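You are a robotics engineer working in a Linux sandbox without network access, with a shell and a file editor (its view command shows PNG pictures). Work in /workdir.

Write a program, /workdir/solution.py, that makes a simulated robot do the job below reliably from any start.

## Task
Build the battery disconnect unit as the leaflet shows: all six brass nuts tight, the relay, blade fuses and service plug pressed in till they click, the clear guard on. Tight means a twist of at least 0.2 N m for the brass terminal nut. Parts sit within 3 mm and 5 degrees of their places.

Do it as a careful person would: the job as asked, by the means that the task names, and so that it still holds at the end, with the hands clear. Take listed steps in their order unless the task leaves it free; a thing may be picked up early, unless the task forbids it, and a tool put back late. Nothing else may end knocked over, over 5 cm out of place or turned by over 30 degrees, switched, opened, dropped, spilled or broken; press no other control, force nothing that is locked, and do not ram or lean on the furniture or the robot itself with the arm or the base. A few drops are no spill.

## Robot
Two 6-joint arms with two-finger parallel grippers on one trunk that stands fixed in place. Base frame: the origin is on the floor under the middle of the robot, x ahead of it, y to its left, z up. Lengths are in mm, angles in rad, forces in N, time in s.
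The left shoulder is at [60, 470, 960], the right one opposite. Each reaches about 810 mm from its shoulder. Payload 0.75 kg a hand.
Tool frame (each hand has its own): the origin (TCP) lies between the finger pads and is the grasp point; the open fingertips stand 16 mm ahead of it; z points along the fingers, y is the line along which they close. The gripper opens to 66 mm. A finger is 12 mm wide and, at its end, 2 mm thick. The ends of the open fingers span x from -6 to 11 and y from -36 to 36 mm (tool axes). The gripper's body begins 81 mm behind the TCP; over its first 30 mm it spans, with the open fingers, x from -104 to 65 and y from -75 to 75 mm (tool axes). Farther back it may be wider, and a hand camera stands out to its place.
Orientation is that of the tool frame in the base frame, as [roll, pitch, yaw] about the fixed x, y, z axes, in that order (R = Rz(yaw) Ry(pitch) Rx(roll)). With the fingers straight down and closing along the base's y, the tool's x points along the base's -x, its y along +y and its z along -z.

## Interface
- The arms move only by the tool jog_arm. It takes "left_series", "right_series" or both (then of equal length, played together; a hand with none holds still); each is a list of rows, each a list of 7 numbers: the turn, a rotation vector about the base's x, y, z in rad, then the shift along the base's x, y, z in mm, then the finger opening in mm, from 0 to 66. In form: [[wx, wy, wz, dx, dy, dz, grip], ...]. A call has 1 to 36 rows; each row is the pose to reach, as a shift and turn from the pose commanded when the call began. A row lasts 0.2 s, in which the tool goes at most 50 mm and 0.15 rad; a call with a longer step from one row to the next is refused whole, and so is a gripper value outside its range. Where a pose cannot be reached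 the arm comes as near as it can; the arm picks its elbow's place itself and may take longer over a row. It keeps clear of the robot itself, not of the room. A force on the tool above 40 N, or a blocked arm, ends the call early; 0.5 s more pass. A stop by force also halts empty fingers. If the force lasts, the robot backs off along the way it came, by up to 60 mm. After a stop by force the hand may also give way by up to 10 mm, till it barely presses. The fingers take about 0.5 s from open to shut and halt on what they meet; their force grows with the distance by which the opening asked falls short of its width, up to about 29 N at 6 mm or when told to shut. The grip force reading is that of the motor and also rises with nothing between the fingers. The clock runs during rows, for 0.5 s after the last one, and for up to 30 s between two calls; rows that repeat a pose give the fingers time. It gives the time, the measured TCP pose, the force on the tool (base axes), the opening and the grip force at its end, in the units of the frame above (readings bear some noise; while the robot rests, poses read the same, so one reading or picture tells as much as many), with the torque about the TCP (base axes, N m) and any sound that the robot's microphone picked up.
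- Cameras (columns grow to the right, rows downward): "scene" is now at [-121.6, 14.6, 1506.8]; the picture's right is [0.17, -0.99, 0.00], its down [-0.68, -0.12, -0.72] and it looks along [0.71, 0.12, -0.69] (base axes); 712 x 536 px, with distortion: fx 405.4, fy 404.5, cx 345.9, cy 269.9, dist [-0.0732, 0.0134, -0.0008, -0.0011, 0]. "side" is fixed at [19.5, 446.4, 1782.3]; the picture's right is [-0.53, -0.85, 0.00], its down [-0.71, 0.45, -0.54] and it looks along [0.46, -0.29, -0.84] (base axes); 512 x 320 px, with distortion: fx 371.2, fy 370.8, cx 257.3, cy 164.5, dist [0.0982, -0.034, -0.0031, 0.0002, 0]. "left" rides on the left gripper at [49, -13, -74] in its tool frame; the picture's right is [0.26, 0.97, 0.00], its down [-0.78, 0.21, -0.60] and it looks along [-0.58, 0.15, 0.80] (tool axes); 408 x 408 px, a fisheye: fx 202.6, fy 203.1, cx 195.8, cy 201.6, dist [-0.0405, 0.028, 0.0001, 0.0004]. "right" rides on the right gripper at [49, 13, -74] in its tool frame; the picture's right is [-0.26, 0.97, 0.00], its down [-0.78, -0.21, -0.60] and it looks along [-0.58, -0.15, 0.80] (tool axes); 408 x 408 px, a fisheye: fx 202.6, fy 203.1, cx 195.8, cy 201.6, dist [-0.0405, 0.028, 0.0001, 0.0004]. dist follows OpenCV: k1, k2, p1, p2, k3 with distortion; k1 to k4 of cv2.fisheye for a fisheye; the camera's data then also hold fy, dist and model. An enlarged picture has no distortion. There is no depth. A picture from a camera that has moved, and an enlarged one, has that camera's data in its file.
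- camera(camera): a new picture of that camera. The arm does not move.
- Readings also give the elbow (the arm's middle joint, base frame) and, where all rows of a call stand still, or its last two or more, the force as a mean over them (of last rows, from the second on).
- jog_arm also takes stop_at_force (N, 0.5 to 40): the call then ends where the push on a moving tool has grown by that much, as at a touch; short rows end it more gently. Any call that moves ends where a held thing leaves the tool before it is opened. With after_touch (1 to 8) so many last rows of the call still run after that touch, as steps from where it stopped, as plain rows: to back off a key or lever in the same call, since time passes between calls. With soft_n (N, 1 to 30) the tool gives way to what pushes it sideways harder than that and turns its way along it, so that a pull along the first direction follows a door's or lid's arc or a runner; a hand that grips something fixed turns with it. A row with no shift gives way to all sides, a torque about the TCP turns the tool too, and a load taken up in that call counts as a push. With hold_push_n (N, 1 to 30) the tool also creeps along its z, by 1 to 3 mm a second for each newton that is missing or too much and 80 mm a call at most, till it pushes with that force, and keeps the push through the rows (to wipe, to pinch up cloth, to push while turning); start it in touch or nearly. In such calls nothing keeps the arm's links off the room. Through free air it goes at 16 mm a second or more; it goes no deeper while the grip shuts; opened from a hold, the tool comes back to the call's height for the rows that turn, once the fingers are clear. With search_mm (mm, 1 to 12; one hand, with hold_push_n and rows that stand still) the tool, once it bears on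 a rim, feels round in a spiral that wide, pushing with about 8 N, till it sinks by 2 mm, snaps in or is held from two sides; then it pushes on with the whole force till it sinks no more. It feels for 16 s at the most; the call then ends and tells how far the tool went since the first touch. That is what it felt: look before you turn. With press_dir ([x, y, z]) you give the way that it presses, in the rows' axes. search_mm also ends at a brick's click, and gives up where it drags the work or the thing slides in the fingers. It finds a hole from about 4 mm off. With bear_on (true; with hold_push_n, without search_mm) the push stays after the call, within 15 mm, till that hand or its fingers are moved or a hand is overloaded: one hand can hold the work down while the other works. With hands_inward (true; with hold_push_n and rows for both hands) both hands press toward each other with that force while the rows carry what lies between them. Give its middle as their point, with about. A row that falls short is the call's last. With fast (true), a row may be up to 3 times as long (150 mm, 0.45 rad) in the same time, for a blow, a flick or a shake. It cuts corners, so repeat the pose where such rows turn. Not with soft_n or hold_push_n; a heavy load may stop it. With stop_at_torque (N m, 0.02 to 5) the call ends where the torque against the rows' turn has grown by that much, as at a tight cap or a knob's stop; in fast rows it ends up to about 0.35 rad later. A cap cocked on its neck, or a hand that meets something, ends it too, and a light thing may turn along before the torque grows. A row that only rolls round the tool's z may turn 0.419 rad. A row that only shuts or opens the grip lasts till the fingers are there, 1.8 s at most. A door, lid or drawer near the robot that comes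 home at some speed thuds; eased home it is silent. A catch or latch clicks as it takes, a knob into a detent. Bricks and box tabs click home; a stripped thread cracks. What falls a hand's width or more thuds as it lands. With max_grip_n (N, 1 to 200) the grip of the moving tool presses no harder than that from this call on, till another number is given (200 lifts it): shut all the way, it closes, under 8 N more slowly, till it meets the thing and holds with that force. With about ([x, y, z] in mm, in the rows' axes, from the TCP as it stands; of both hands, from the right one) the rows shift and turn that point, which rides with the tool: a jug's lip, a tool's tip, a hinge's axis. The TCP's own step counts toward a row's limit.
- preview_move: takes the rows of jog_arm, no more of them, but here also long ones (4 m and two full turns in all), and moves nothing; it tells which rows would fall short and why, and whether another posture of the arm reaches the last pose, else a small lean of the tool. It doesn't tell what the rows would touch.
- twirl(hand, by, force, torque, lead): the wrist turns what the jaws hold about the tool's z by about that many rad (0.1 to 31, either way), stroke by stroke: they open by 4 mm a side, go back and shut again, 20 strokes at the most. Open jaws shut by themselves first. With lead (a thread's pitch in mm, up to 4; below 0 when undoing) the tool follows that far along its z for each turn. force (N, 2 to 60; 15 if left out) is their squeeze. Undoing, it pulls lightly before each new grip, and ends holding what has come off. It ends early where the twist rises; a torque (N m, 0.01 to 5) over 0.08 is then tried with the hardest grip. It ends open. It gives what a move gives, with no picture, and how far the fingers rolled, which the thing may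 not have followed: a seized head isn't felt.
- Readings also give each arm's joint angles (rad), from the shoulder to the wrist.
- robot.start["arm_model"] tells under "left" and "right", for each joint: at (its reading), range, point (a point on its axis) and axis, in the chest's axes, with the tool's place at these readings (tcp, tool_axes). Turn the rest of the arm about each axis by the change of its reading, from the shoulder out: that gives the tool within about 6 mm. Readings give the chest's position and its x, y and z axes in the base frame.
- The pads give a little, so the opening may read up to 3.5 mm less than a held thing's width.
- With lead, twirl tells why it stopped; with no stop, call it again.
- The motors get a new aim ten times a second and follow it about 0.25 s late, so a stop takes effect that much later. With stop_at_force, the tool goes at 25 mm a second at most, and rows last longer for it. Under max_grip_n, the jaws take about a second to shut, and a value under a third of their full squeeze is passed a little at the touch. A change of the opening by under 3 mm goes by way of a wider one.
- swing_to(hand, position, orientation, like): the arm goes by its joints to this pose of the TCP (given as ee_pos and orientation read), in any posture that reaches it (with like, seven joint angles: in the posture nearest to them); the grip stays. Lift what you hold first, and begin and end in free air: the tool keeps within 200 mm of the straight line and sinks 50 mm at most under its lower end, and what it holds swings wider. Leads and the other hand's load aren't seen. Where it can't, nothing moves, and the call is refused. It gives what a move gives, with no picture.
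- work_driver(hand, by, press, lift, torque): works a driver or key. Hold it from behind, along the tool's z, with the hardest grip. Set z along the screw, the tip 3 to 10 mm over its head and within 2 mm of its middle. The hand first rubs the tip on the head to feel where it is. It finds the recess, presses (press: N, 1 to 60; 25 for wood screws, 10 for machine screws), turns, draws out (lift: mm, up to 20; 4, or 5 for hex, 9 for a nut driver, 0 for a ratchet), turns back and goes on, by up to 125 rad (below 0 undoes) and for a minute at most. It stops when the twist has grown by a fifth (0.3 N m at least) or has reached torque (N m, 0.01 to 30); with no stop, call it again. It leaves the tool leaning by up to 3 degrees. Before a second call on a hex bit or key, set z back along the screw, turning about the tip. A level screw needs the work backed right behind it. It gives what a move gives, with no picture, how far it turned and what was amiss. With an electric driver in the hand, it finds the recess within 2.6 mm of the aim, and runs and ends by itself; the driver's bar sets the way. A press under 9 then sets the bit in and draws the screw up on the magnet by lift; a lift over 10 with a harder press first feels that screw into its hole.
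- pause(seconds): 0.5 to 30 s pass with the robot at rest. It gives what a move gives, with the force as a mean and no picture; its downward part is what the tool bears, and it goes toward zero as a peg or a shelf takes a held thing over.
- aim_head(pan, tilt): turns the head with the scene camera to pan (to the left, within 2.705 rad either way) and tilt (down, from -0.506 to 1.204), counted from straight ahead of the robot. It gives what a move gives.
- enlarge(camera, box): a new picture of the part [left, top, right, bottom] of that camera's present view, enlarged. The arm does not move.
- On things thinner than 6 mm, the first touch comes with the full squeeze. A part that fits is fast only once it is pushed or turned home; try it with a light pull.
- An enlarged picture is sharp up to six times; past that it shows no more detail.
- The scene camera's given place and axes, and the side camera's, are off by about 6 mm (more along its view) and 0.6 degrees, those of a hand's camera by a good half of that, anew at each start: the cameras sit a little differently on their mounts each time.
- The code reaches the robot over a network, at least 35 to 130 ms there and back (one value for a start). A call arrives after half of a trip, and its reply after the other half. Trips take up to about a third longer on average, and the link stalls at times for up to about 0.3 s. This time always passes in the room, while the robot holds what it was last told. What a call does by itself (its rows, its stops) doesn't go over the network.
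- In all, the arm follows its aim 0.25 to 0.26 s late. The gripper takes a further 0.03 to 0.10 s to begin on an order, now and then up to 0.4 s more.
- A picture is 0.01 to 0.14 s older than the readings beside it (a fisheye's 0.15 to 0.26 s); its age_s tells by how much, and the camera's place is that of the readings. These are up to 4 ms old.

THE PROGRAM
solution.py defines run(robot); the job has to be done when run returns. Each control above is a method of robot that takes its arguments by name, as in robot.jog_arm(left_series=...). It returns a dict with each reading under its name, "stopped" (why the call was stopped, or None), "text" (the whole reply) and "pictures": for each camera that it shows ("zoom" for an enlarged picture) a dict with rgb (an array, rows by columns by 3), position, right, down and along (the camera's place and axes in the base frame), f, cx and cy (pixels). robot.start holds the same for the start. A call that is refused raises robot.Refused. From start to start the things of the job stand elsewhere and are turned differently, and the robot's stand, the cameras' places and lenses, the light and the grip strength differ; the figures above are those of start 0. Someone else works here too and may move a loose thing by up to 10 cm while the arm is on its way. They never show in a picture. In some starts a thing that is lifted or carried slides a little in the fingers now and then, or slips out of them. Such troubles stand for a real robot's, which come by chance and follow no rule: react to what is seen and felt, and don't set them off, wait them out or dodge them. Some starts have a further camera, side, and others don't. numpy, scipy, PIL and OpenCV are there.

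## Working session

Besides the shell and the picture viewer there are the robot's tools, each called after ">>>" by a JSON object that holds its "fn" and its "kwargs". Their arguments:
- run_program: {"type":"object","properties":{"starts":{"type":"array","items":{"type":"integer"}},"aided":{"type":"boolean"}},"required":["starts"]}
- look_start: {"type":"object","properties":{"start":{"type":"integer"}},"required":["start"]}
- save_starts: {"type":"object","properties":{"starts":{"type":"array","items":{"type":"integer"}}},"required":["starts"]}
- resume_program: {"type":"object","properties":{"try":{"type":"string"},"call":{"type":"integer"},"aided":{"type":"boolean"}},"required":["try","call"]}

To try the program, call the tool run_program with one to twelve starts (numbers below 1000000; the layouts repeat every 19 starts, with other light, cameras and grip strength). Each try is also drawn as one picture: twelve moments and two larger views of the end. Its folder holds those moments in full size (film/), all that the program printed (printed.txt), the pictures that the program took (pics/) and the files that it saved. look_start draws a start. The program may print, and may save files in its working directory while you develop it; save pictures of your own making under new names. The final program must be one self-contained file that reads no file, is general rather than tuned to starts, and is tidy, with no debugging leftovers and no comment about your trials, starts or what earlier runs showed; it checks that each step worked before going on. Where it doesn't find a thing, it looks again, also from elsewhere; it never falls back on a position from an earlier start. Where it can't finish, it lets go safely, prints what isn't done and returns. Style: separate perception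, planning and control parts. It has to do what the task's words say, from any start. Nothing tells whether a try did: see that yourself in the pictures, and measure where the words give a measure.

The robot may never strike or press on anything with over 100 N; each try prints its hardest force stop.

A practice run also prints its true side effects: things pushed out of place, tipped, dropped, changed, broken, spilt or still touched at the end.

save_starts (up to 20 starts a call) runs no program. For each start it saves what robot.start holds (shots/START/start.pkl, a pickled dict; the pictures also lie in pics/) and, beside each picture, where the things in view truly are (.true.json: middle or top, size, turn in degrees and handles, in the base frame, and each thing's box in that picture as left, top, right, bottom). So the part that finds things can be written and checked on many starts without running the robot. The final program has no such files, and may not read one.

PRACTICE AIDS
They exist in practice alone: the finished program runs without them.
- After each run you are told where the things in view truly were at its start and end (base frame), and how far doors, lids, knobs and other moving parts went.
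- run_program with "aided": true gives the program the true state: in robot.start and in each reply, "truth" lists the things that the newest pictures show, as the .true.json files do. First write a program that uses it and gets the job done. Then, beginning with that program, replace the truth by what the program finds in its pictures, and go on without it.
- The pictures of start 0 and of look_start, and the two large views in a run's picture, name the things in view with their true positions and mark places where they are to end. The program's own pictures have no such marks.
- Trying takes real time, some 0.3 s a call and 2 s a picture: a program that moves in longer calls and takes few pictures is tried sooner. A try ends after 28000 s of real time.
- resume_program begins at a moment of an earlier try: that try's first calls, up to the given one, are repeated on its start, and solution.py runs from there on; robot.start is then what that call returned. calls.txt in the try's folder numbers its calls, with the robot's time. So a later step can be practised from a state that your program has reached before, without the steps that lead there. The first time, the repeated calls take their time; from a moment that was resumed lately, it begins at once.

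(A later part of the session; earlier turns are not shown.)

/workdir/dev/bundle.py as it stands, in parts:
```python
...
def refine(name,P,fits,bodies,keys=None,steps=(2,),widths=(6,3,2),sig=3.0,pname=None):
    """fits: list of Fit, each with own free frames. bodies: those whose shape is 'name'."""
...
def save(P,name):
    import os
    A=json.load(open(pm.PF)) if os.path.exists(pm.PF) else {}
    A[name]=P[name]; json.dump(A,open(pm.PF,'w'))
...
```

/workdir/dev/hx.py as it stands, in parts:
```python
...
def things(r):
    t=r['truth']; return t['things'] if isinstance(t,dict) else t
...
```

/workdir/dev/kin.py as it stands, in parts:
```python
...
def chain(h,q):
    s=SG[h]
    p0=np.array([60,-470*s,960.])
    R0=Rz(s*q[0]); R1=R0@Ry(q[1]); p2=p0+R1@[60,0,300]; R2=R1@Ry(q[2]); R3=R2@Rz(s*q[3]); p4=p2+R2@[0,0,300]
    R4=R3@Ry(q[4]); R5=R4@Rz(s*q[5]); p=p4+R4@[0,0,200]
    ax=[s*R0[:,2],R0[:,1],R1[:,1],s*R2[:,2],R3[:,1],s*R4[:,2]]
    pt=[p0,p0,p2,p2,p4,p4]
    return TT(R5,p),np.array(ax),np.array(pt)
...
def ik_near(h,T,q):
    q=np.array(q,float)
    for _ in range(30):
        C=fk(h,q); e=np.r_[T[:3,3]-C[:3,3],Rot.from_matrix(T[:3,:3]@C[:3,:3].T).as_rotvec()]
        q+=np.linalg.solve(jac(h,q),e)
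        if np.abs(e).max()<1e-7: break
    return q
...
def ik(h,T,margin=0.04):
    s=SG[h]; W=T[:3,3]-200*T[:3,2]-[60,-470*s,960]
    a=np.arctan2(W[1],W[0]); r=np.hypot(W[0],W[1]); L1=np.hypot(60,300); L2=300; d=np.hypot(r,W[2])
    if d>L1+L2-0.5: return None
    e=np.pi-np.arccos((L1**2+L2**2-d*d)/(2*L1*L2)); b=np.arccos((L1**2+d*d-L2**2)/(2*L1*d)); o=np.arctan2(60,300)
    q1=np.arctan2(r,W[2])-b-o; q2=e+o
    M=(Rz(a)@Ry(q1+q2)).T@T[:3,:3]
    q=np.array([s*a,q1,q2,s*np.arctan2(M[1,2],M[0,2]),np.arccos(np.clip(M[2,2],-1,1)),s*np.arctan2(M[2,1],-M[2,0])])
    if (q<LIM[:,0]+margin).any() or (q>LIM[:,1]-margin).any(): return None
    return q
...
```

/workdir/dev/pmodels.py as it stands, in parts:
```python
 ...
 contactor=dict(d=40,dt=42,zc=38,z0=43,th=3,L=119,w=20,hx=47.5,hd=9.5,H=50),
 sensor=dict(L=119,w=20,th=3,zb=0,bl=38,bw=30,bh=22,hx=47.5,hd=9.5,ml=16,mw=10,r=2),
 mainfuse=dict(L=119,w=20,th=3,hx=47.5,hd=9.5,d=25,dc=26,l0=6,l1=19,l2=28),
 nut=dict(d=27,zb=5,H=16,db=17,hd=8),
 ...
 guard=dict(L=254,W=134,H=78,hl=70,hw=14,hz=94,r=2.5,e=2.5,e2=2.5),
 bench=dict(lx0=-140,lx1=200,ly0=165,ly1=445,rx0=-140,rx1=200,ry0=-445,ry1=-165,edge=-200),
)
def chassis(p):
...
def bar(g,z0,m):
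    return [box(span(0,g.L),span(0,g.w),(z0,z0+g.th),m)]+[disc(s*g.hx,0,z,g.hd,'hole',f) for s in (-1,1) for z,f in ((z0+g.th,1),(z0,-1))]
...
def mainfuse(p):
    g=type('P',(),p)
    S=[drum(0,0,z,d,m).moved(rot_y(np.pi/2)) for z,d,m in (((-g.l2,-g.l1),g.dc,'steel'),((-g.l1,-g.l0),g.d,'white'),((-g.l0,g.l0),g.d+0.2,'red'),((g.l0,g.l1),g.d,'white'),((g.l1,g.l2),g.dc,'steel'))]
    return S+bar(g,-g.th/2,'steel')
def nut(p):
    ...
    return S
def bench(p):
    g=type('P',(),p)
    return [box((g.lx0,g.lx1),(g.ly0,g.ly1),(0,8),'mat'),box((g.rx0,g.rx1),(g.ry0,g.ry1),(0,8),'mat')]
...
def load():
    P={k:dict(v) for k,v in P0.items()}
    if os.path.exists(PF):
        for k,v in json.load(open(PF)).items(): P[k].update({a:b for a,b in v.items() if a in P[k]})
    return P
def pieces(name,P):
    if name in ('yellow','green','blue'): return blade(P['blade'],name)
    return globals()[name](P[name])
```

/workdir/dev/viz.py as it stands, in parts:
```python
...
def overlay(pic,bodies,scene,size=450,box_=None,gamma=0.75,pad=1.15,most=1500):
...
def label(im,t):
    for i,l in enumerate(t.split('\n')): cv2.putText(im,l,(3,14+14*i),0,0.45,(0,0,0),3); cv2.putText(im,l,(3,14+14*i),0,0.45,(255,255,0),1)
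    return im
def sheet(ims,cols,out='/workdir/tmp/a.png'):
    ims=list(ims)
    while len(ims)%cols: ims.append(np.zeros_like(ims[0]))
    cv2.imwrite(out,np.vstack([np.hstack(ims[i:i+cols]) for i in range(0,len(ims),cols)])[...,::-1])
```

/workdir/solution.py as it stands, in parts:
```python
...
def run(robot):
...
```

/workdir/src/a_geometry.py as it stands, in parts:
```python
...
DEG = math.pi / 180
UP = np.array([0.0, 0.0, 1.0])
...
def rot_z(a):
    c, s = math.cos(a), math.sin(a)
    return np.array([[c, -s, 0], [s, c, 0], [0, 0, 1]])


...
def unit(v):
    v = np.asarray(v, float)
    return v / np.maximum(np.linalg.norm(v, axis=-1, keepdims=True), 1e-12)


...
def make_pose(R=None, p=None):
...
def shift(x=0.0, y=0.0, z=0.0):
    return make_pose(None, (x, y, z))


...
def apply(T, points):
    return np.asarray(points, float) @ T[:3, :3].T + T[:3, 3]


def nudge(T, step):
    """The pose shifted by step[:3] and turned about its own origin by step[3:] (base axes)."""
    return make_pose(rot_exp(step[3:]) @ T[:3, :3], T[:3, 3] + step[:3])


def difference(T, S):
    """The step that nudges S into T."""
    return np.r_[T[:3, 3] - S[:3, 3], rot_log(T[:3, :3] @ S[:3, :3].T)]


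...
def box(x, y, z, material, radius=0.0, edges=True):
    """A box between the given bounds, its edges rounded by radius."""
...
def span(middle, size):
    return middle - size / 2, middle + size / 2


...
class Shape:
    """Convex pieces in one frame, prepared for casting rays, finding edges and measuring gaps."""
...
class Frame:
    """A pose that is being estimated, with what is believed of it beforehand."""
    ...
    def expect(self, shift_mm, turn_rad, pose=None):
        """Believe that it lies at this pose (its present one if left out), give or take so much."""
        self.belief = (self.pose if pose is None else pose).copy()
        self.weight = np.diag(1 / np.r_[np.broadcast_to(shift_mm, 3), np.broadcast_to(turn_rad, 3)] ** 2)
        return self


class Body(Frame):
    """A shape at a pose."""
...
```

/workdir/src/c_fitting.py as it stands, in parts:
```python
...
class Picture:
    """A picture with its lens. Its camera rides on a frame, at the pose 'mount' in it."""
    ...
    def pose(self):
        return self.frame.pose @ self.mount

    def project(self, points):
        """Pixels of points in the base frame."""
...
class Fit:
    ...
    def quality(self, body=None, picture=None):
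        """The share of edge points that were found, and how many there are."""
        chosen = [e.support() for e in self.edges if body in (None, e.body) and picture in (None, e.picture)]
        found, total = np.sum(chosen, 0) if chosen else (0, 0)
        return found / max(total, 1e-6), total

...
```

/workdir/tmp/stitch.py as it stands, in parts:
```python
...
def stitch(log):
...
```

View /workdir/tmp/a.png

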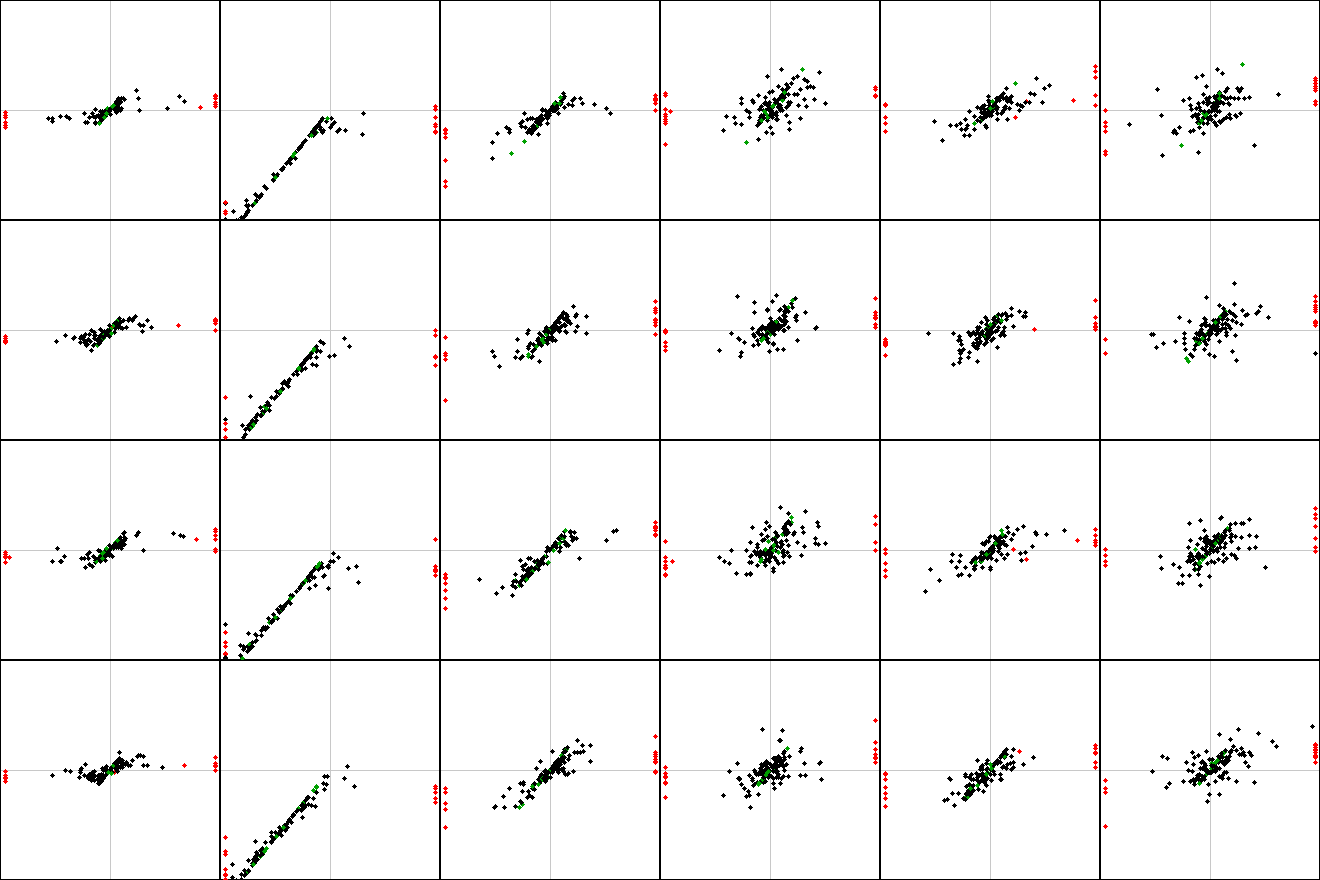

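```bash
cd /workdir; export OPENBLAS_NUM_THREADS=1
cat > tmp/t8.py <<'E'
import sys,pickle; sys.path[:0]=['/workdir/dev','/workdir/src']
from viz import *; import kin
log=pickle.load(open('runs/006_start11/log.pkl','rb'))
ims=[];f=[]
for i,(n,k,r,t) in enumerate(log):
    tag=t[0] if isinstance(t,tuple) else t
    if tag in('grip','fing'):
        for c,p in r['pictures'].items():
            print(i,n,k,tag,c,p['rgb'].shape,round(p['f']))
            im=(255*(p['rgb']/255.)**0.55).astype(np.uint8)
            (ims if tag=='grip' else f).append(label(cv2.resize(im,(440,440*im.shape[0]//im.shape[1]),interpolation=cv2.INTER_AREA),str(i)))
h=max(i.shape[0] for i in ims); ims=[cv2.copyMakeBorder(i,0,h-i.shape[0],0,0,0) for i in ims]
sheet(ims,3)
h=max(i.shape[0] for i in f); f=[cv2.copyMakeBorder(i,0,h-i.shape[0],0,0,0) for i in f]
sheet(f[:6],3,'tmp/b.png')
E
python3 tmp/t8.py; grep -n "grip\|fing" runs/006_start11/solution.py
```

```text
95 camera {'camera': 'left'} fing left (408, 408, 3) 203
96 enlarge {'camera': 'left', 'box': [110, 110, 290, 290]} fing zoom (408, 408, 3) 389
98 camera {'camera': 'left'} fing left (408, 408, 3) 203
99 enlarge {'camera': 'left', 'box': [110, 110, 290, 290]} fing zoom (408, 408, 3) 389
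101 camera {'camera': 'left'} fing left (408, 408, 3) 203
102 enlarge {'camera': 'left', 'box': [110, 110, 290, 290]} fing zoom (408, 408, 3) 389
105 enlarge {'camera': 'scene', 'box': [191, 148, 371, 284]} grip zoom (539, 712, 3) 1222
108 enlarge {'camera': 'scene', 'box': [191, 148, 371, 284]} grip zoom (539, 712, 3) 1222
112 enlarge {'camera': 'scene', 'box': [191, 148, 371, 284]} grip zoom (539, 712, 3) 1222
115 enlarge {'camera': 'scene', 'box': [190, 169, 370, 305]} grip zoom (539, 712, 3) 1226
118 enlarge {'camera': 'scene', 'box': [190, 169, 370, 305]} grip zoom (539, 712, 3) 1226
202 camera {'camera': 'right'} fing right (408, 408, 3) 203
203 enlarge {'camera': 'right', 'box': [110, 110, 290, 290]} fing zoom (408, 408, 3) 389
205 camera {'camera': 'right'} fing right (408, 408, 3) 203
206 enlarge {'camera': 'right', 'box': [110, 110, 290, 290]} fing zoom (408, 408, 3) 389
208 camera {'camera': 'right'} fing right (408, 408, 3) 203
209 enlarge {'camera': 'right', 'box': [110, 110, 290, 290]} fing zoom (408, 408, 3) 389
34:        # fingers against the bench, and the gripper seen by the head
37:            h.call('camera',tag=('fing',hand,h.r),camera=hand)
38:            h.call('enlarge',tag=('fing',hand,h.r),camera=hand,box=[110,110,290,290])
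46:                h.call('enlarge',tag=('grip',hand,h.r),camera='scene',box=[int(u-90),int(max(0,v-68)),int(u+90),int(max(0,v-68)+136)])
```

View /workdir/tmp/a.png

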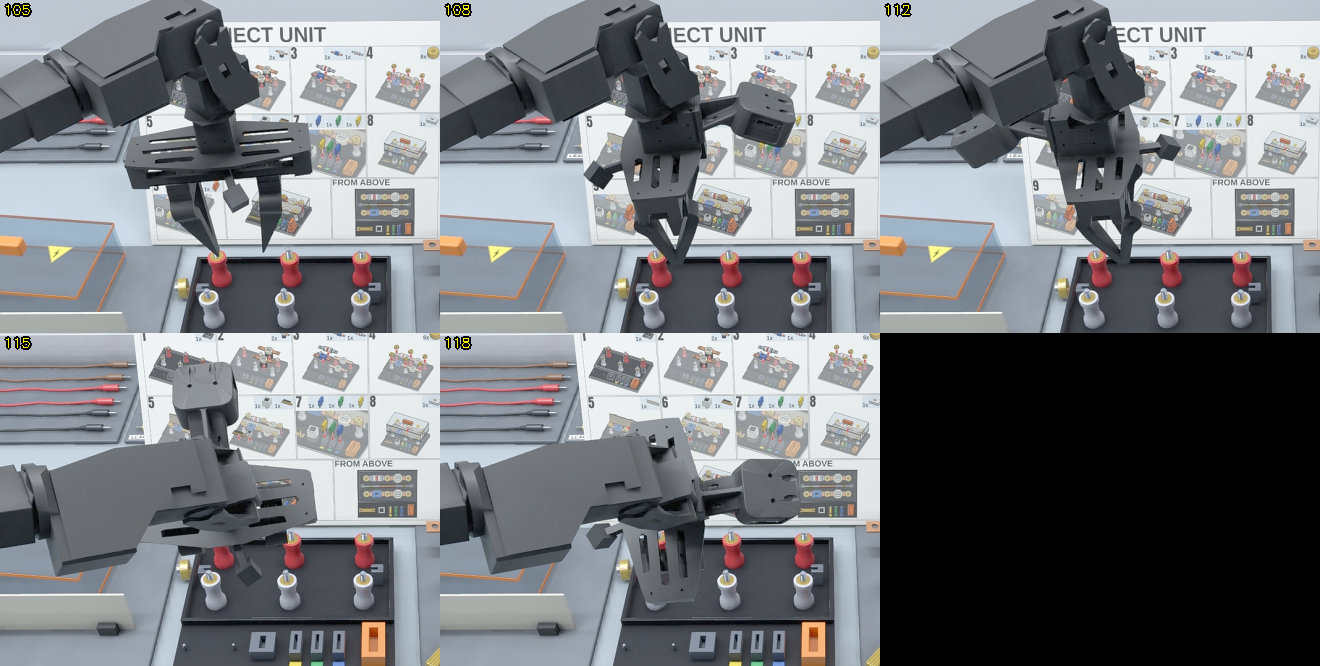

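View /workdir/tmp/b.png

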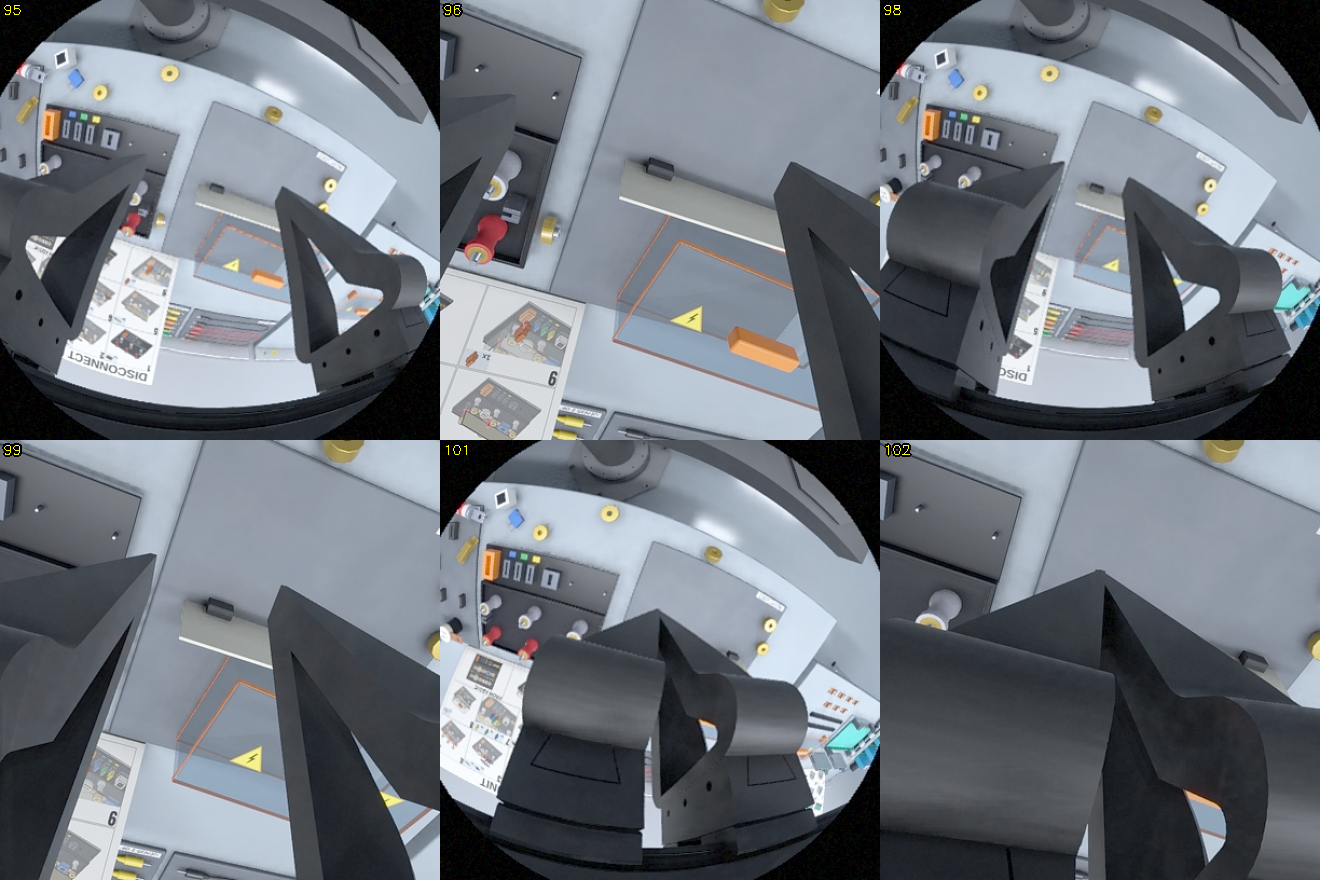

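```bash
cd /workdir; export OPENBLAS_NUM_THREADS=1; cat > tmp/t9.py <<'E'
import sys,pickle; sys.path[:0]=['/workdir/dev','/workdir/src']
from a_geometry import *; import kin
from scipy.optimize import least_squares
np.set_printoptions(precision=2,suppress=True,linewidth=200)
out=pickle.load(open('tmp/cal.pkl','rb'))
def grav(h,q):
    T,ax,pt=kin.chain(h,q)
    ms=[(0.8,(pt[1]+pt[2])/2,1),(0.6,(pt[2]*0.4+pt[4]*0.6),2),(0.7,T[:3,3]-110*T[:3,2]-15*T[:3,0],5)]
    return np.array([sum(ax[i]@np.cross(p-pt[i],[0,0,-9.81*m])/1000 for m,p,j in ms if j>=i) for i in range(6)])
res={}
for g in (0,2):
  D=out[26*g:26*g+52]
  Q=[kin.ik_near(d[1],kin.pose(d[2],d[1]),kin.q6(d[2],d[1])) for d in D]
  print('start',D[0][0],'pose-vs-joint',np.std([q-kin.q6(d[2],d[1]) for q,d in zip(Q,D)],0)*1000, D[0][2]['chest position'],D[30][2]['chest position'])
  G=[grav(d[1],q) for d,q in zip(D,Q)]
  for sb,sf,sl in ((0.01,1e-5,1e-3),(0.01,0.01,1e-3),(0.01,0.01,2),(5,1e-5,1e-3),(5,0.01,1e-3)):
    sig=np.r_[[0.06]*6,[4]*3,[0.007]*3,[sb]*3,[sb/500]*3,[sf]*6,[sl]*3]
    S=np.r_[sig,sig,2,2,1,0.002,0.002,0.02]
    def f(x,raw=False):
        p=x*S; R=[]
        for d,q,gq in zip(D,Q,G):
            h=d[1]; a=p[:27] if h=='left' else p[27:54]
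            qq=q+a[:6]+a[18:24]*gq
            T,ax,pt=kin.chain(h,qq); T[:3,3]+=a[24]*unit(pt[2]-pt[1])+a[25]*unit(pt[4]-pt[2])+a[26]*np.cross(ax[1],UP)
            B=shift(*pt[0])@nudge(np.eye(4),a[12:18])@shift(*-pt[0])
            cam=B@T@nudge(d[5],a[6:12])
            Wd=shift(500,0,740)@nudge(np.eye(4),p[54:])@shift(-500,0,-740)
            e=difference(Wd@d[4]@d[5],cam); R.append(e)
        R=np.array(R)
        return R if raw else np.r_[(R/[.3,.3,.3,.0012,.0012,.0012]).ravel(),x]
    x=least_squares(f,np.zeros(60),max_nfev=8).x; p=x*S; k=np.r_[1,1,1,57.3,57.3,57.3]
    print(' model',sb,sf,sl,'rms',f(x,True).std(0)*k,'world',p[54:]*k)
    for a in (p[:27],p[27:54]): print('    joints',a[:6]*57.3,'mount',a[6:12]*k,'base',a[12:18]*k if sb>1 else '','flex',a[18:24]*1000 if sf>1e-3 else '',a[24:] if sl>1 else '')
    res[D[0][0],sb,sf,sl]=p
pickle.dump(res,open('tmp/calres.pkl','wb'))
E
python3 tmp/t9.py
```

```text
start 11 pose-vs-joint [0.6  0.94 1.69 1.08 1.5  1.11] [0.0, -0.1, 960.3] [0.0, -0.1, 960.3]
 model 0.01 1e-05 0.001 rms [0.33 0.25 0.34 0.06 0.07 0.04] world [-0.11  0.2   4.97  0.09 -0.45  0.26]
    joints [-1.21 -0.61 -0.31  2.82  1.47  4.3 ] mount [-1.13 -1.08 -0.97 -0.28 -0.33 -0.11] base  flex  
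    joints [ 0.28 -0.41 -0.21 -0.52  0.92  0.96] mount [-2.24  1.58  0.47 -0.12  0.07 -0.03] base  flex  
 model 0.01 0.01 0.001 rms [0.33 0.24 0.33 0.06 0.07 0.04] world [-0.24 -0.01  4.96  0.08 -0.44  0.25]
    joints [-1.19 -0.57 -0.24  2.83  1.47  4.31] mount [-1.13 -1.08 -0.92 -0.28 -0.33 -0.1 ] base  flex [-0.   -0.09 -0.41  0.96  0.27 -5.32] 
    joints [ 0.28 -0.5  -0.4  -0.53  0.94  0.98] mount [-2.23  1.58  0.43 -0.12  0.07 -0.03] base  flex [ 0.    0.15  1.32 -0.2  -3.13 -4.51] 
 model 0.01 0.01 2 rms [0.28 0.24 0.31 0.05 0.06 0.03] world [-1.84  0.12  4.01  0.09 -0.38  0.26]
    joints [-1.11 -0.12 -0.46  2.85  1.43  4.42] mount [-1.12 -1.07 -1.55 -0.28 -0.33 -0.06] base  flex [ 0.   -0.61 -0.15  2.15 -0.64 -4.32] [-0.32 -0.98 -0.83]
    joints [ 0.38 -0.21 -0.26 -0.51  0.88  1.06] mount [-2.2   1.62  0.28 -0.13  0.08 -0.02] base  flex [ 0.   -0.08 -0.37  0.04 -0.15 -6.12] [-0.21 -0.46 -0.98]
 model 5 1e-05 0.001 rms [0.29 0.23 0.32 0.05 0.06 0.03] world [-0.5  -0.1   0.09  0.01 -0.03  0.21]
    joints [-1.01 -0.6  -0.41  2.8   1.43  4.49] mount [-1.17 -1.06 -0.79 -0.29 -0.33 -0.03] base [ 1.69  1.54 -1.62 -0.02  0.52  0.03] flex  
    joints [ 0.35 -0.31 -0.28 -0.51  0.9   1.05] mount [-2.31  1.66  0.83 -0.13  0.07  0.  ] base [ 1.45 -0.9  -0.62 -0.08  0.34  0.01] flex  
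 model 5 0.01 0.001 rms [0.29 0.23 0.32 0.05 0.06 0.03] world [-0.5  -0.13  0.1   0.01 -0.04  0.21]
    joints [-1.01 -0.62 -0.36  2.8   1.44  4.49] mount [-1.14 -1.05 -0.94 -0.29 -0.32 -0.03] base [ 1.6   1.66 -1.71  0.05  0.62  0.03] flex [ 0.   -0.16 -0.55 -2.98 -0.52 -3.08] 
    joints [ 0.36 -0.41 -0.3  -0.53  0.88  1.07] mount [-2.3   1.66  0.81 -0.13  0.07 -0.  ] base [ 1.51 -0.86 -0.7  -0.1   0.37  0.01] flex [ 0.    0.13  0.19 -0.67  1.26 -4.52] 
start 13 pose-vs-joint [0.63 1.24 2.07 1.29 1.7  1.27] [0.0, -0.0, 960.1] [0.0, -0.0, 960.1]
 model 0.01 1e-05 0.001 rms [0.41 0.32 0.86 0.11 0.1  0.07] world [ 2.74 -1.52  1.57 -0.03  0.07 -0.06]
    joints [-0.98 -0.41  0.23  2.61 -0.53 -1.09] mount [ 1.52 -0.15 -0.56 -0.16 -0.11 -0.03] base  flex  
    joints [ 0.43 -0.21  0.05 -1.5  -0.36  1.32] mount [ 0.64  0.85 -1.47  0.18 -0.05  0.02] base  flex  
 model 0.01 0.01 0.001 rms [0.37 0.34 0.85 0.1  0.1  0.07] world [ 2.92 -1.9   1.16 -0.05  0.08 -0.07]
    joints [-0.98  0.03 -0.95  2.62 -0.51 -1.07] mount [ 1.48 -0.11 -0.67 -0.15 -0.1  -0.01] base  flex [-0.   -0.84  6.   -1.97 -7.32 -9.62] 
    joints [ 0.39 -0.21 -0.33 -1.49 -0.34  1.3 ] mount [ 0.59  0.83 -1.26  0.18 -0.06  0.02] base  flex [-0.   -0.    2.22  6.22 -2.74  5.99] 
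 model 0.01 0.01 2 rms [0.3  0.32 0.82 0.1  0.09 0.07] world [ 0.93 -3.19  0.27 -0.09  0.15 -0.1 ]
    joints [-0.79  0.22 -0.96  2.66 -0.57 -0.92] mount [ 1.45 -0.18 -0.75 -0.15 -0.1  -0.  ] base  flex [ 0.   -0.93  5.44 -1.29 -6.22 -9.26] [-0.26 -0.12 -0.65]
    joints [ 0.43  0.04 -0.21 -1.48 -0.4   1.36] mount [ 0.8   0.85 -2.12  0.17 -0.07  0.01] base  flex [ 0.   -0.26  1.42  8.15 -2.05  1.5 ] [-0.74 -1.82  0.11]
 model 5 1e-05 0.001 rms [0.24 0.28 0.82 0.1  0.1  0.07] world [ 0.46 -0.22  0.11  0.01  0.02  0.08]
    joints [-0.85 -0.2   0.15  2.74 -0.54 -0.8 ] mount [ 1.41 -0.23 -0.56 -0.14 -0.1   0.  ] base [-1.78  2.36 -1.72  0.07 -0.32  0.02] flex  
    joints [ 0.66 -0.38 -0.01 -1.55 -0.41  1.4 ] mount [ 0.63  0.94 -0.98  0.17 -0.07  0.04] base [-1.08 -1.   -1.05 -0.13  0.19  0.02] flex  
 model 5 0.01 0.001 rms [0.23 0.28 0.81 0.1  0.09 0.07] world [ 0.54 -0.27  0.06  0.01  0.02  0.07]
    joints [-0.86  0.32 -0.87  2.72 -0.55 -0.81] mount [ 1.34 -0.19 -0.36 -0.14 -0.1   0.02] base [-2.2   2.62 -0.72  0.03 -0.32  0.02] flex [-0.   -0.9   5.09  0.83 -5.04 -7.87] 
    joints [ 0.65 -0.27 -0.24 -1.55 -0.42  1.39] mount [ 0.61  0.93 -0.85  0.17 -0.07  0.04] base [-1.19 -0.95 -0.85 -0.09  0.14  0.02] flex [-0.   -0.1   1.29  1.47 -0.38 -0.25] 
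```

```bash
cd /workdir; export OPENBLAS_NUM_THREADS=1; cat > tmp/t10.py <<'E'
import sys,time,pickle; sys.path[:0]=['/workdir/dev','/workdir/tmp']
from bundle import *; import kin; from hx import things; from stitch import stitch
from scipy.optimize import least_squares
np.set_printoptions(precision=2,suppress=True,linewidth=200)
# link lengths from pose and joint readings
D=pickle.load(open('runs/008_start11/data.pkl','rb'))+pickle.load(open('runs/008_start13/data.pkl','rb'))
def fk(h,q,p):
    s=kin.SG[h]; R0=kin.Rz(s*q[0]); R1=R0@kin.Ry(q[1]); R2=R1@kin.Ry(q[2]); R4=R2@kin.Rz(s*q[3])@kin.Ry(q[4])
    return np.array([p[0],-p[1]*s,p[2]])+R1@[p[3],0,p[4]]+R2@[0,0,p[5]]+R4@[0,0,p[6]]
r=least_squares(lambda p:np.concatenate([fk(d[0],d[4],p)-d[5][:3,3] for d in D]),[60,470,960,60,300,300,200]); print(r.x,r.fun.reshape(-1,3).std(0))
P=pm.load(); sh=Shape(pm.pieces('chassis',P)); S={}
for s in (0,4,8,10,11,13):
    log=pickle.load(open(f'runs/00{5 if s<11 else 6}_start{s}/log.pkl','rb'))
    z=stitch([l for l in log if s<11 or l[3]=='tile']); th=things(log[0][2]); del log
    pic=Picture(z); c=[t for t in th if 'chassis' in t['name']][0]
    b=Body(sh,make_pose(rot_z(c['yaw']*DEG),c['centre'][:2]+[740])).expect([.3,.3,.01],[1e-5,1e-5,.005]); T0=pic.pose.copy(); pic.frame.expect(8,0.012)
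    f=Fit([(pic,b)],[pic.frame,b],[b],most=3000).run((6,3,2,1),search=True)
    print(s,f.quality(),difference(pic.pose,T0)*[1,1,1,57.3,57.3,57.3],np.sqrt(np.diag(pic.frame.covariance))*[1,1,1,57.3,57.3,57.3])
    S[s]=(z,pic.pose,th,b.pose)
pickle.dump(S,open('tmp/scenes.pkl','wb'))
ims=[]
for name,half,ss in (('contactor',170,(0,4,11,13)),('main fuse',170,(0,4,8,13)),('current sensor',170,(0,4,10,11)),('precharge resistor',110,(0,4,8,13))):
    for s in ss:
        z,T,th,_=S[s]; pic=Picture(z,Frame(T)); t=[t for t in th if t['name']==name][-1]; u,v=pic.project(np.array(t['centre']))
        k=330/(2*half); im=cv2.warpAffine(pic.rgb,np.array([[k,0,-(u-half)*k],[0,k,-(v-half*0.8)*k]]),(330,264),flags=cv2.INTER_CUBIC)
        ims.append(label((255*(im/255.)**0.75).astype(np.uint8),f"{s} yaw {t['yaw']} tilt {t['tilt']}"))
sheet(ims,4)
E
python3 tmp/t10.py
```

```text
[ 60.05 469.93 959.93  59.5  300.02 299.96 199.76] [0.27 0.29 0.37]
0 (np.float64(0.6189284432223483), np.float64(2769.5)) [ 1.64  0.12 -4.73  0.23  0.22  0.1 ] [0.49 3.06 0.31 0.02 0.02 0.24]
4 (np.float64(0.6357113704919779), np.float64(2640.0)) [-2.17  8.41  0.27 -0.52 -0.94 -0.45] [0.42 2.72 0.31 0.02 0.02 0.25]
8 (np.float64(0.6354475816813198), np.float64(2205.5)) [-5.94  4.48 -3.37 -0.26 -0.35 -0.37] [0.42 3.06 0.41 0.03 0.03 0.25]
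10 (np.float64(0.5661905301236155), np.float64(2291.0)) [-1.65 -7.36  5.18 -0.75  0.11  0.23] [0.59 2.93 0.38 0.02 0.02 0.25]
11 (np.float64(0.6360286496950475), np.float64(2434.0)) [-3.16  0.23  0.66  0.51 -0.57  0.03] [0.68 2.76 0.36 0.02 0.03 0.25]
13 (np.float64(0.6189505290575534), np.float64(2724.0)) [10.11 -1.   -7.74  0.15 -0.04  0.13] [0.4  2.72 0.3  0.02 0.02 0.25]
```

View /workdir/tmp/a.png

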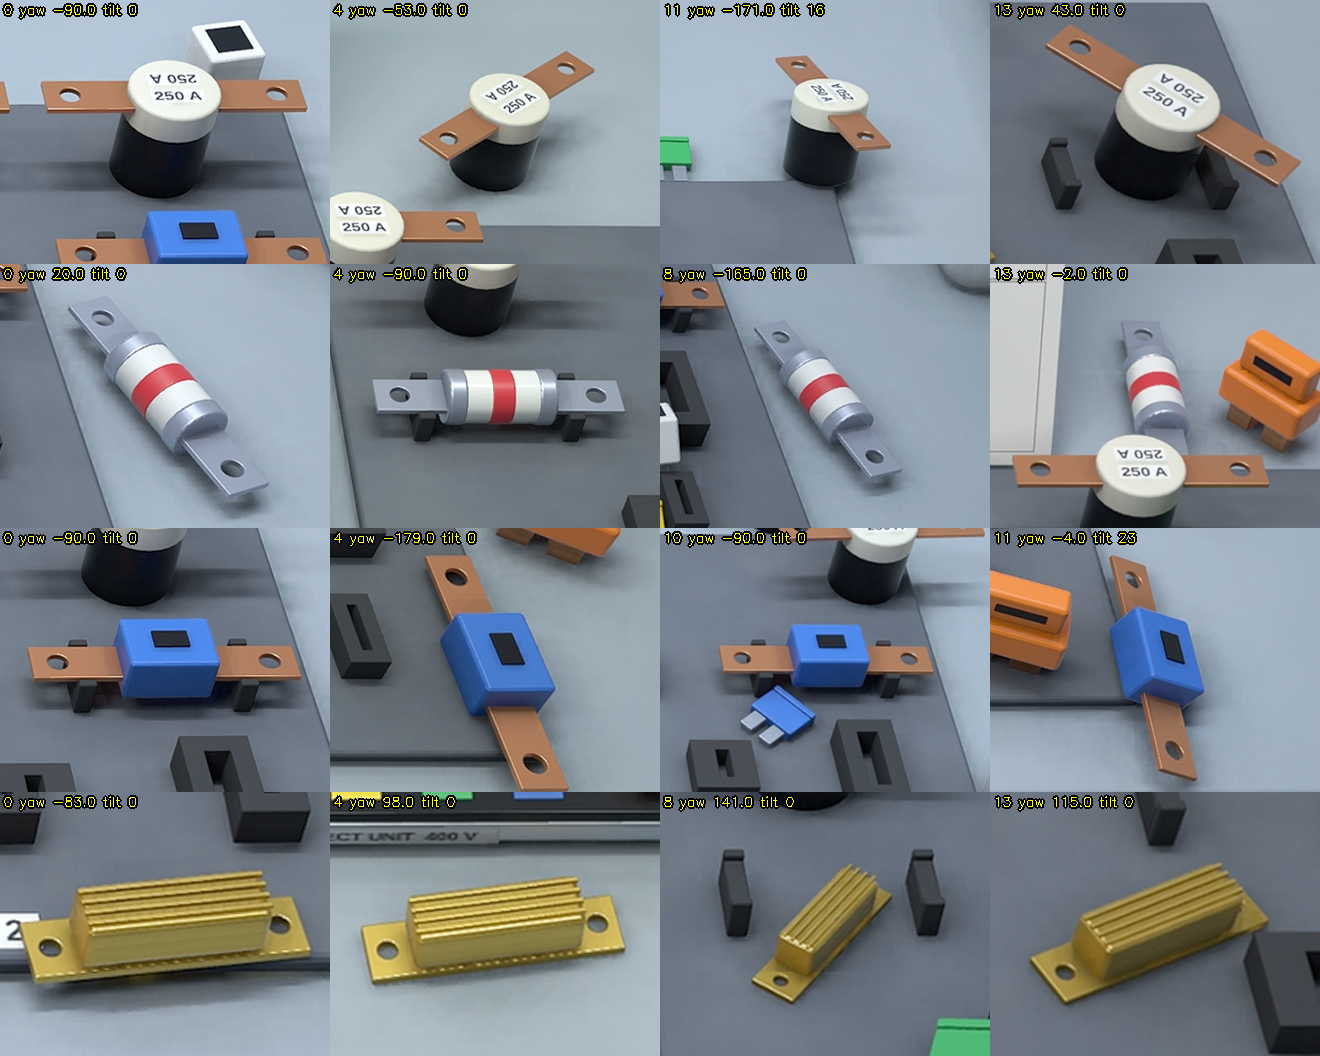

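```bash
cd /workdir; export OPENBLAS_NUM_THREADS=1; sed -i 's/R1@\[60,0,300\]/R1@[59.55,0,300]/; s/R4@\[0,0,200\]/R4@[0,0,199.744]/; s/-200\*T\[:3,2\]/-199.744*T[:3,2]/; s/np.hypot(60,300)/np.hypot(59.55,300)/; s/np.arctan2(60,300)/np.arctan2(59.55,300)/' dev/kin.py; cat > tmp/t11.py <<'E'
import sys,time,pickle; sys.path[:0]=['/workdir/dev','/workdir/tmp']
from bundle import *
S=pickle.load(open('tmp/scenes.pkl','rb'))
def rect(s,x0,x1,y0,y1,h,k=2):
    z,T,th,_=S[s]; pic=Picture(z,Frame(T)); b=[t for t in th if 'barrier' in t['name']][0]['centre']
    F=make_pose(rot_z(-np.pi/2),[b[0],b[1]-305,740])
    X,Y=np.meshgrid(np.arange(x0,x1,1/k),np.arange(y1,y0,-1/k)); uv=pic.project(apply(F,np.stack([X,Y,X*0+h],-1)))
    im=(255*(cv2.remap(pic.rgb,uv.astype(np.float32),None,cv2.INTER_CUBIC)/255.)**0.6).astype(np.uint8)
    for x in range(x0,x1,20):
        cv2.line(im,((x-x0)*k,0),((x-x0)*k,8),(255,255,0)); cv2.putText(im,str(x),((x-x0)*k-12,20),0,0.35,(255,255,0))
    for y in range(y0,y1,20):
        cv2.line(im,(0,(y1-y)*k),(8,(y1-y)*k),(255,255,0)); cv2.putText(im,str(y),(10,(y1-y)*k+4),0,0.35,(255,255,0))
    return im
sheet([rect(13,140,480,-200,260,8),rect(13,-480,-140,-200,260,8)],2)
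E
python3 tmp/t11.py
```

```text
(no output)
```

View /workdir/tmp/a.png

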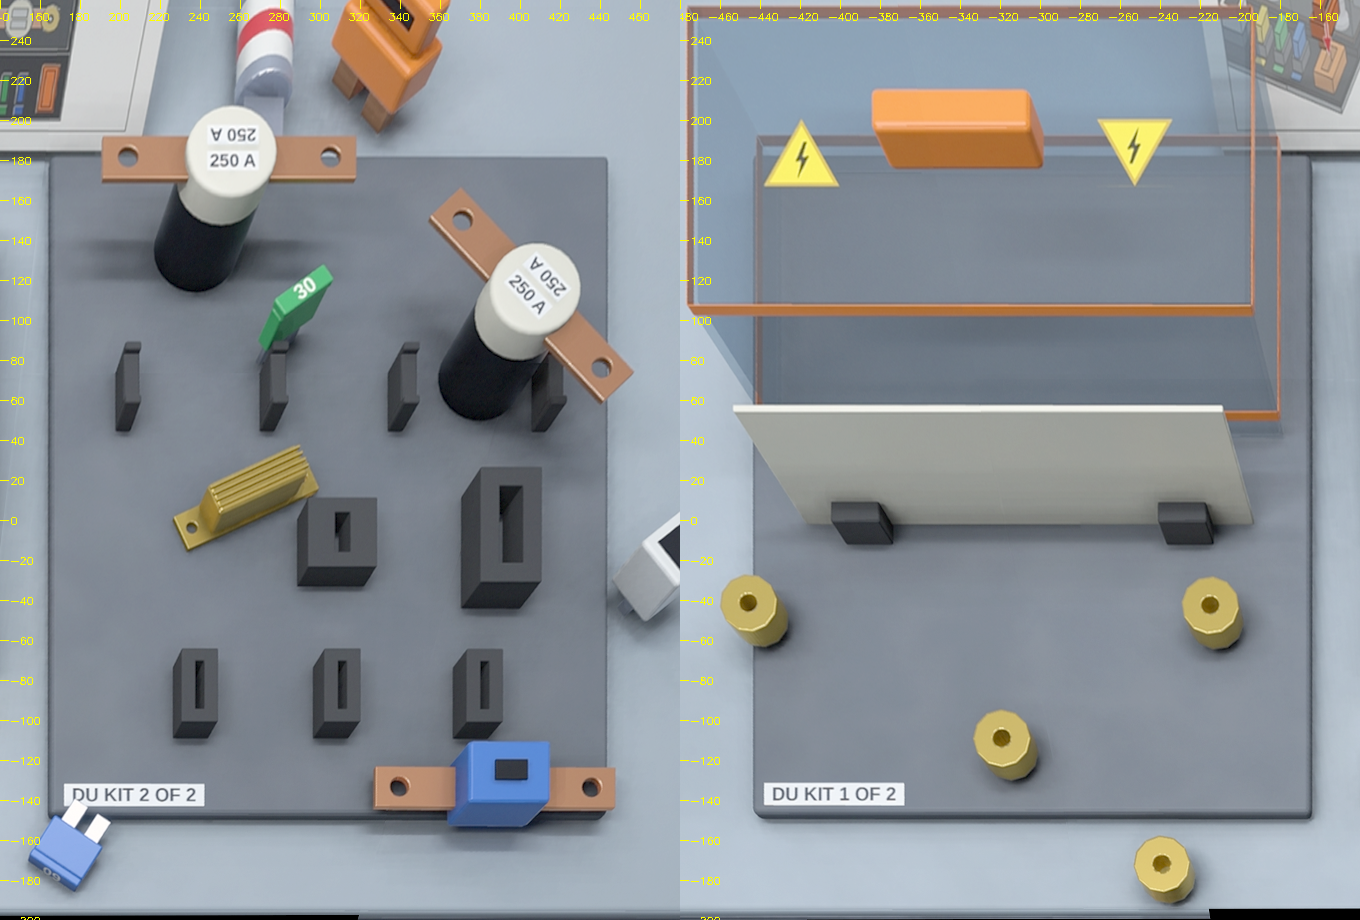

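```bash
cd /workdir; export OPENBLAS_NUM_THREADS=1; python3 - <<'E'
s=open('dev/pmodels.py').read()
s=s.replace(""" bench=dict(lx0=-140,lx1=200,ly0=165,ly1=445,rx0=-140,rx1=200,ry0=-445,ry1=-165,edge=-200),
""",""" rtray=dict(W=280,L=330,H=8,r=2.5,c0=32,c1=104,cy=42,cw=6,cl=28,cz=20,lug=3,lz=24,ry=-34,rs=30,rz=24,ox=80,ow=28,ol=52,oz=28,fp=70,fy=-109,fw=14,fl=33,fz=24),
 ltray=dict(W=280,L=330,H=8,r=2.5,bx=80,by=-17,bw=24,bl=24,bz=22,gap=4),
""")
i=s.index('def bench(p)'); j=s.index("PF='")
s=s[:i]+'''def rtray(p):
    g=type('P',(),p); F=g.H
    S=[box(span(0,g.W),span(0,g.L),(-3,F),'mat',g.r)]
    for x in (-g.c1,-g.c0,g.c0,g.c1):
        S+=[box(span(x,g.cw),span(g.cy,g.cl),(F,g.cz),'black')]+[box(span(x,g.cw),span(g.cy+s*(g.cl-g.lug)/2,g.lug),(g.cz,g.lz),'black') for s in (-1,1)]
    S+=[box(span(0,g.rs),span(g.ry,g.rs),(F,g.rz),'black'),box(span(g.ox,g.ow),span(g.ry,g.ol),(F,g.oz),'black')]
    return S+[box(span(i*g.fp,g.fw),span(g.fy,g.fl),(F,g.fz),'black') for i in (-1,0,1)]
def ltray(p):
    g=type('P',(),p); F=g.H
    return [box(span(0,g.W),span(0,g.L),(-3,F),'mat',g.r)]+[box(span(s*g.bx,g.bw),sorted((g.by+t*g.gap/2,g.by+t*g.bl/2)),(F,g.bz),'black') for s in (-1,1) for t in (-1,1)]
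'''+s[j:]
s=s.replace("mainfuse=dict(L=119,","mainfuse=dict(zb=0,L=119,").replace("return S+bar(g,-g.th/2,'steel')","return S+bar(g,g.zb-g.th/2,'steel')").replace("sensor=dict(L=119,w=20,th=3,zb=0","sensor=dict(L=119,w=20,th=3,zb=-3")
open('dev/pmodels.py','w').write(s)
E
cat > tmp/t12.py <<'E'
import sys,time,pickle; sys.path[:0]=['/workdir/dev','/workdir/tmp']
from bundle import *
np.set_printoptions(precision=2,suppress=True,linewidth=200)
S=pickle.load(open('tmp/scenes.pkl','rb')); P=pm.load()
names={'contactor':('contactor',25),'main fuse':('mainfuse',0),'current sensor':('sensor',0),'precharge resistor':('resistor',9),'brass terminal nut':('nut',8),'precharge relay':('relay',18.5),'clear touch guard':('guard',47),'barrier plate':('barrier',32)}
SH={n:Shape(pm.pieces(n,P)) for n in ('chassis','rtray','ltray')+tuple(v[0] for v in names.values())}
W={}
for s,(z,T,th,Tc) in S.items():
    pic=Picture(z,Frame(T)); b=[t for t in th if 'barrier' in t['name']][0]['centre']; B=[('chassis',Body(SH['chassis'],Tc))]
    B+=[(n,Body(SH[n],make_pose(rot_z(-np.pi/2),[b[0]+17,b[1]-dy,740])).expect([3,3,.3],[.001,.001,.01])) for n,dy in (('ltray',0),('rtray',610))]
    for t in th:
        if t['name'] in names and t['tilt']<3:
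            n,h=names[t['name']]; B.append((n,Body(SH[n],make_pose(rot_z(t['yaw']*DEG),np.array(t['centre'])-[0,0,h])).expect([2,2,.6],[.01,.01 if n!='barrier' else .04,.02])))
    W[s]=(pic,B)
for n in ('rtray','ltray','contactor','sensor','mainfuse','resistor','nut','relay','barrier','guard'):
    fits=[];bodies=[]
    for s,(pic,B) in W.items():
        for m,b in B:
            if m==n: fits.append(Fit([(pic,b)],[b],[x for k,x in B if k!='guard' or n=='guard'],most=1500).run((2,1),search=True)); bodies.append(b)
    fixed={'contactor':['H'],'sensor':['bh'],'nut':['H','db'],'relay':['H'],'barrier':['H'],'guard':['hz'],'rtray':['H'],'ltray':['H','gap']}.get(n,[])
    for it in range(4): sg,dp=refine(n,P,fits,bodies,keys=[k for k in P[n] if k not in fixed],widths=(10,6,4,3) if it<2 else (5,3,2),steps=(2,) if it<2 else (1,),sig=2)
    print(n,len(fits),np.array([f.run((1,)).quality()[0] for f in fits][:12]),' '.join(f'{k}={v}' + ('?' if sg.get(k,0)>.4 else '') for k,v in P[n].items())); save(P,n)
pickle.dump({s:[(n,b.pose) for n,b in B] for s,(pic,B) in W.items()},open('tmp/poses.pkl','wb'))
ims=[]
for s,n in ((4,'rtray'),(13,'rtray'),(11,'ltray'),(4,'guard'),(13,'contactor'),(0,'sensor'),(0,'mainfuse'),(13,'resistor'),(13,'nut'),(13,'relay'),(11,'relay'),(0,'barrier')):
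    pic,B=W[s]; b=[b for m,b in B if m==n][-1]; ims.append(overlay(pic,[b],[x for k,x in B if k!='guard' or n=='guard'],340,pad=0.8 if 'tray' in n else 1.1))
sheet(ims,4)
E
python3 tmp/t12.py
```

```text
rtray 6 [0.68 0.66 0.61 0.64 0.63 0.61] W=279.19 L=330.56 H=8 r=2.89 c0=32.02 c1=104.08 cy=40.68 cw=7.61 cl=29.36 cz=22.33 lug=4.59 lz=25.27 ry=-34.66 rs=33.78 rz=21.56 ox=79.99 ow=29.7 ol=55.64 oz=26.68 fp=70.04 fy=-109.72 fw=17.8 fl=35.64 fz=21.54
ltray 6 [0.63 0.65 0.66 0.56 0.62 0.61] W=278.18 L=329.18 H=8 r=1.72 bx=80.06 by=-19.51 bw=23.4 bl=23.17 bz=23.16 gap=4
contactor 10 [0.64 0.64 0.62 0.57 0.65 0.7  0.66 0.67 0.59 0.62] d=41.24 dt=41.59 zc=36.45 z0=46.17 th=0.02 L=119.1 w=21.98 hx=47.37 hd=7.37 H=50
sensor 5 [0.53 0.6  0.51 0.54 0.48] L=119.07 w=21.79 th=0.04 zb=-3.59 bl=39.24 bw=29.94 bh=22 hx=47.32 hd=7.81 ml=16.06 mw=10.49 r=2.24
mainfuse 5 [0.65 0.71 0.62 0.7  0.6 ] zb=1.14 L=118.55 w=19.79 th=0.03 hx=47.53 hd=9.65 d=25.65 dc=26.11 l0=5.36 l1=17.27 l2=25.77
resistor 5 [0.5  0.56 0.38 0.49 0.49] L=71.94 w=19.13 th=0.13 bl=47.81 bw=13.44 bh=16.81 hx=29.89 hd=4.36
nut 28 [0.69 0.66 0.67 0.68 0.66 0.59 0.59 0.64 0.64 0.68 0.66 0.66] d=27.75 zb=4.91 H=16 db=17 hd=8.64
relay 4 [0.75 0.71 0.75 0.65] s=27.6 zb=10.72 H=37 m=17.93 r=2.23 t=6.42? b0=1.54? b1=8.64
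barrier 6 [0.68 0.67 0.64 0.65 0.64 0.67] L=223.54 t=2.97 H=64
guard 5 [0.56 0.57 0.55 0.56 0.55] L=258.3 W=136.71 H=62.02 hl=73.12 hw=20.23 hz=94 r=10.85 e=0.06 e2=5.18Traceback (most recent call last):
  File "/workdir/tmp/t12.py", line 26, in <module>
    pic,B=W[s]; b=[b for m,b in B if m==n][-1]; ims.append(overlay(pic,[b],[x for k,x in B if k!='guard' or n=='guard'],340,pad=0.8 if 'tray' in n else 1.1))
                  ~~~~~~~~~~~~~~~~~~~~~~~~^^^^
IndexError: list index out of range
```

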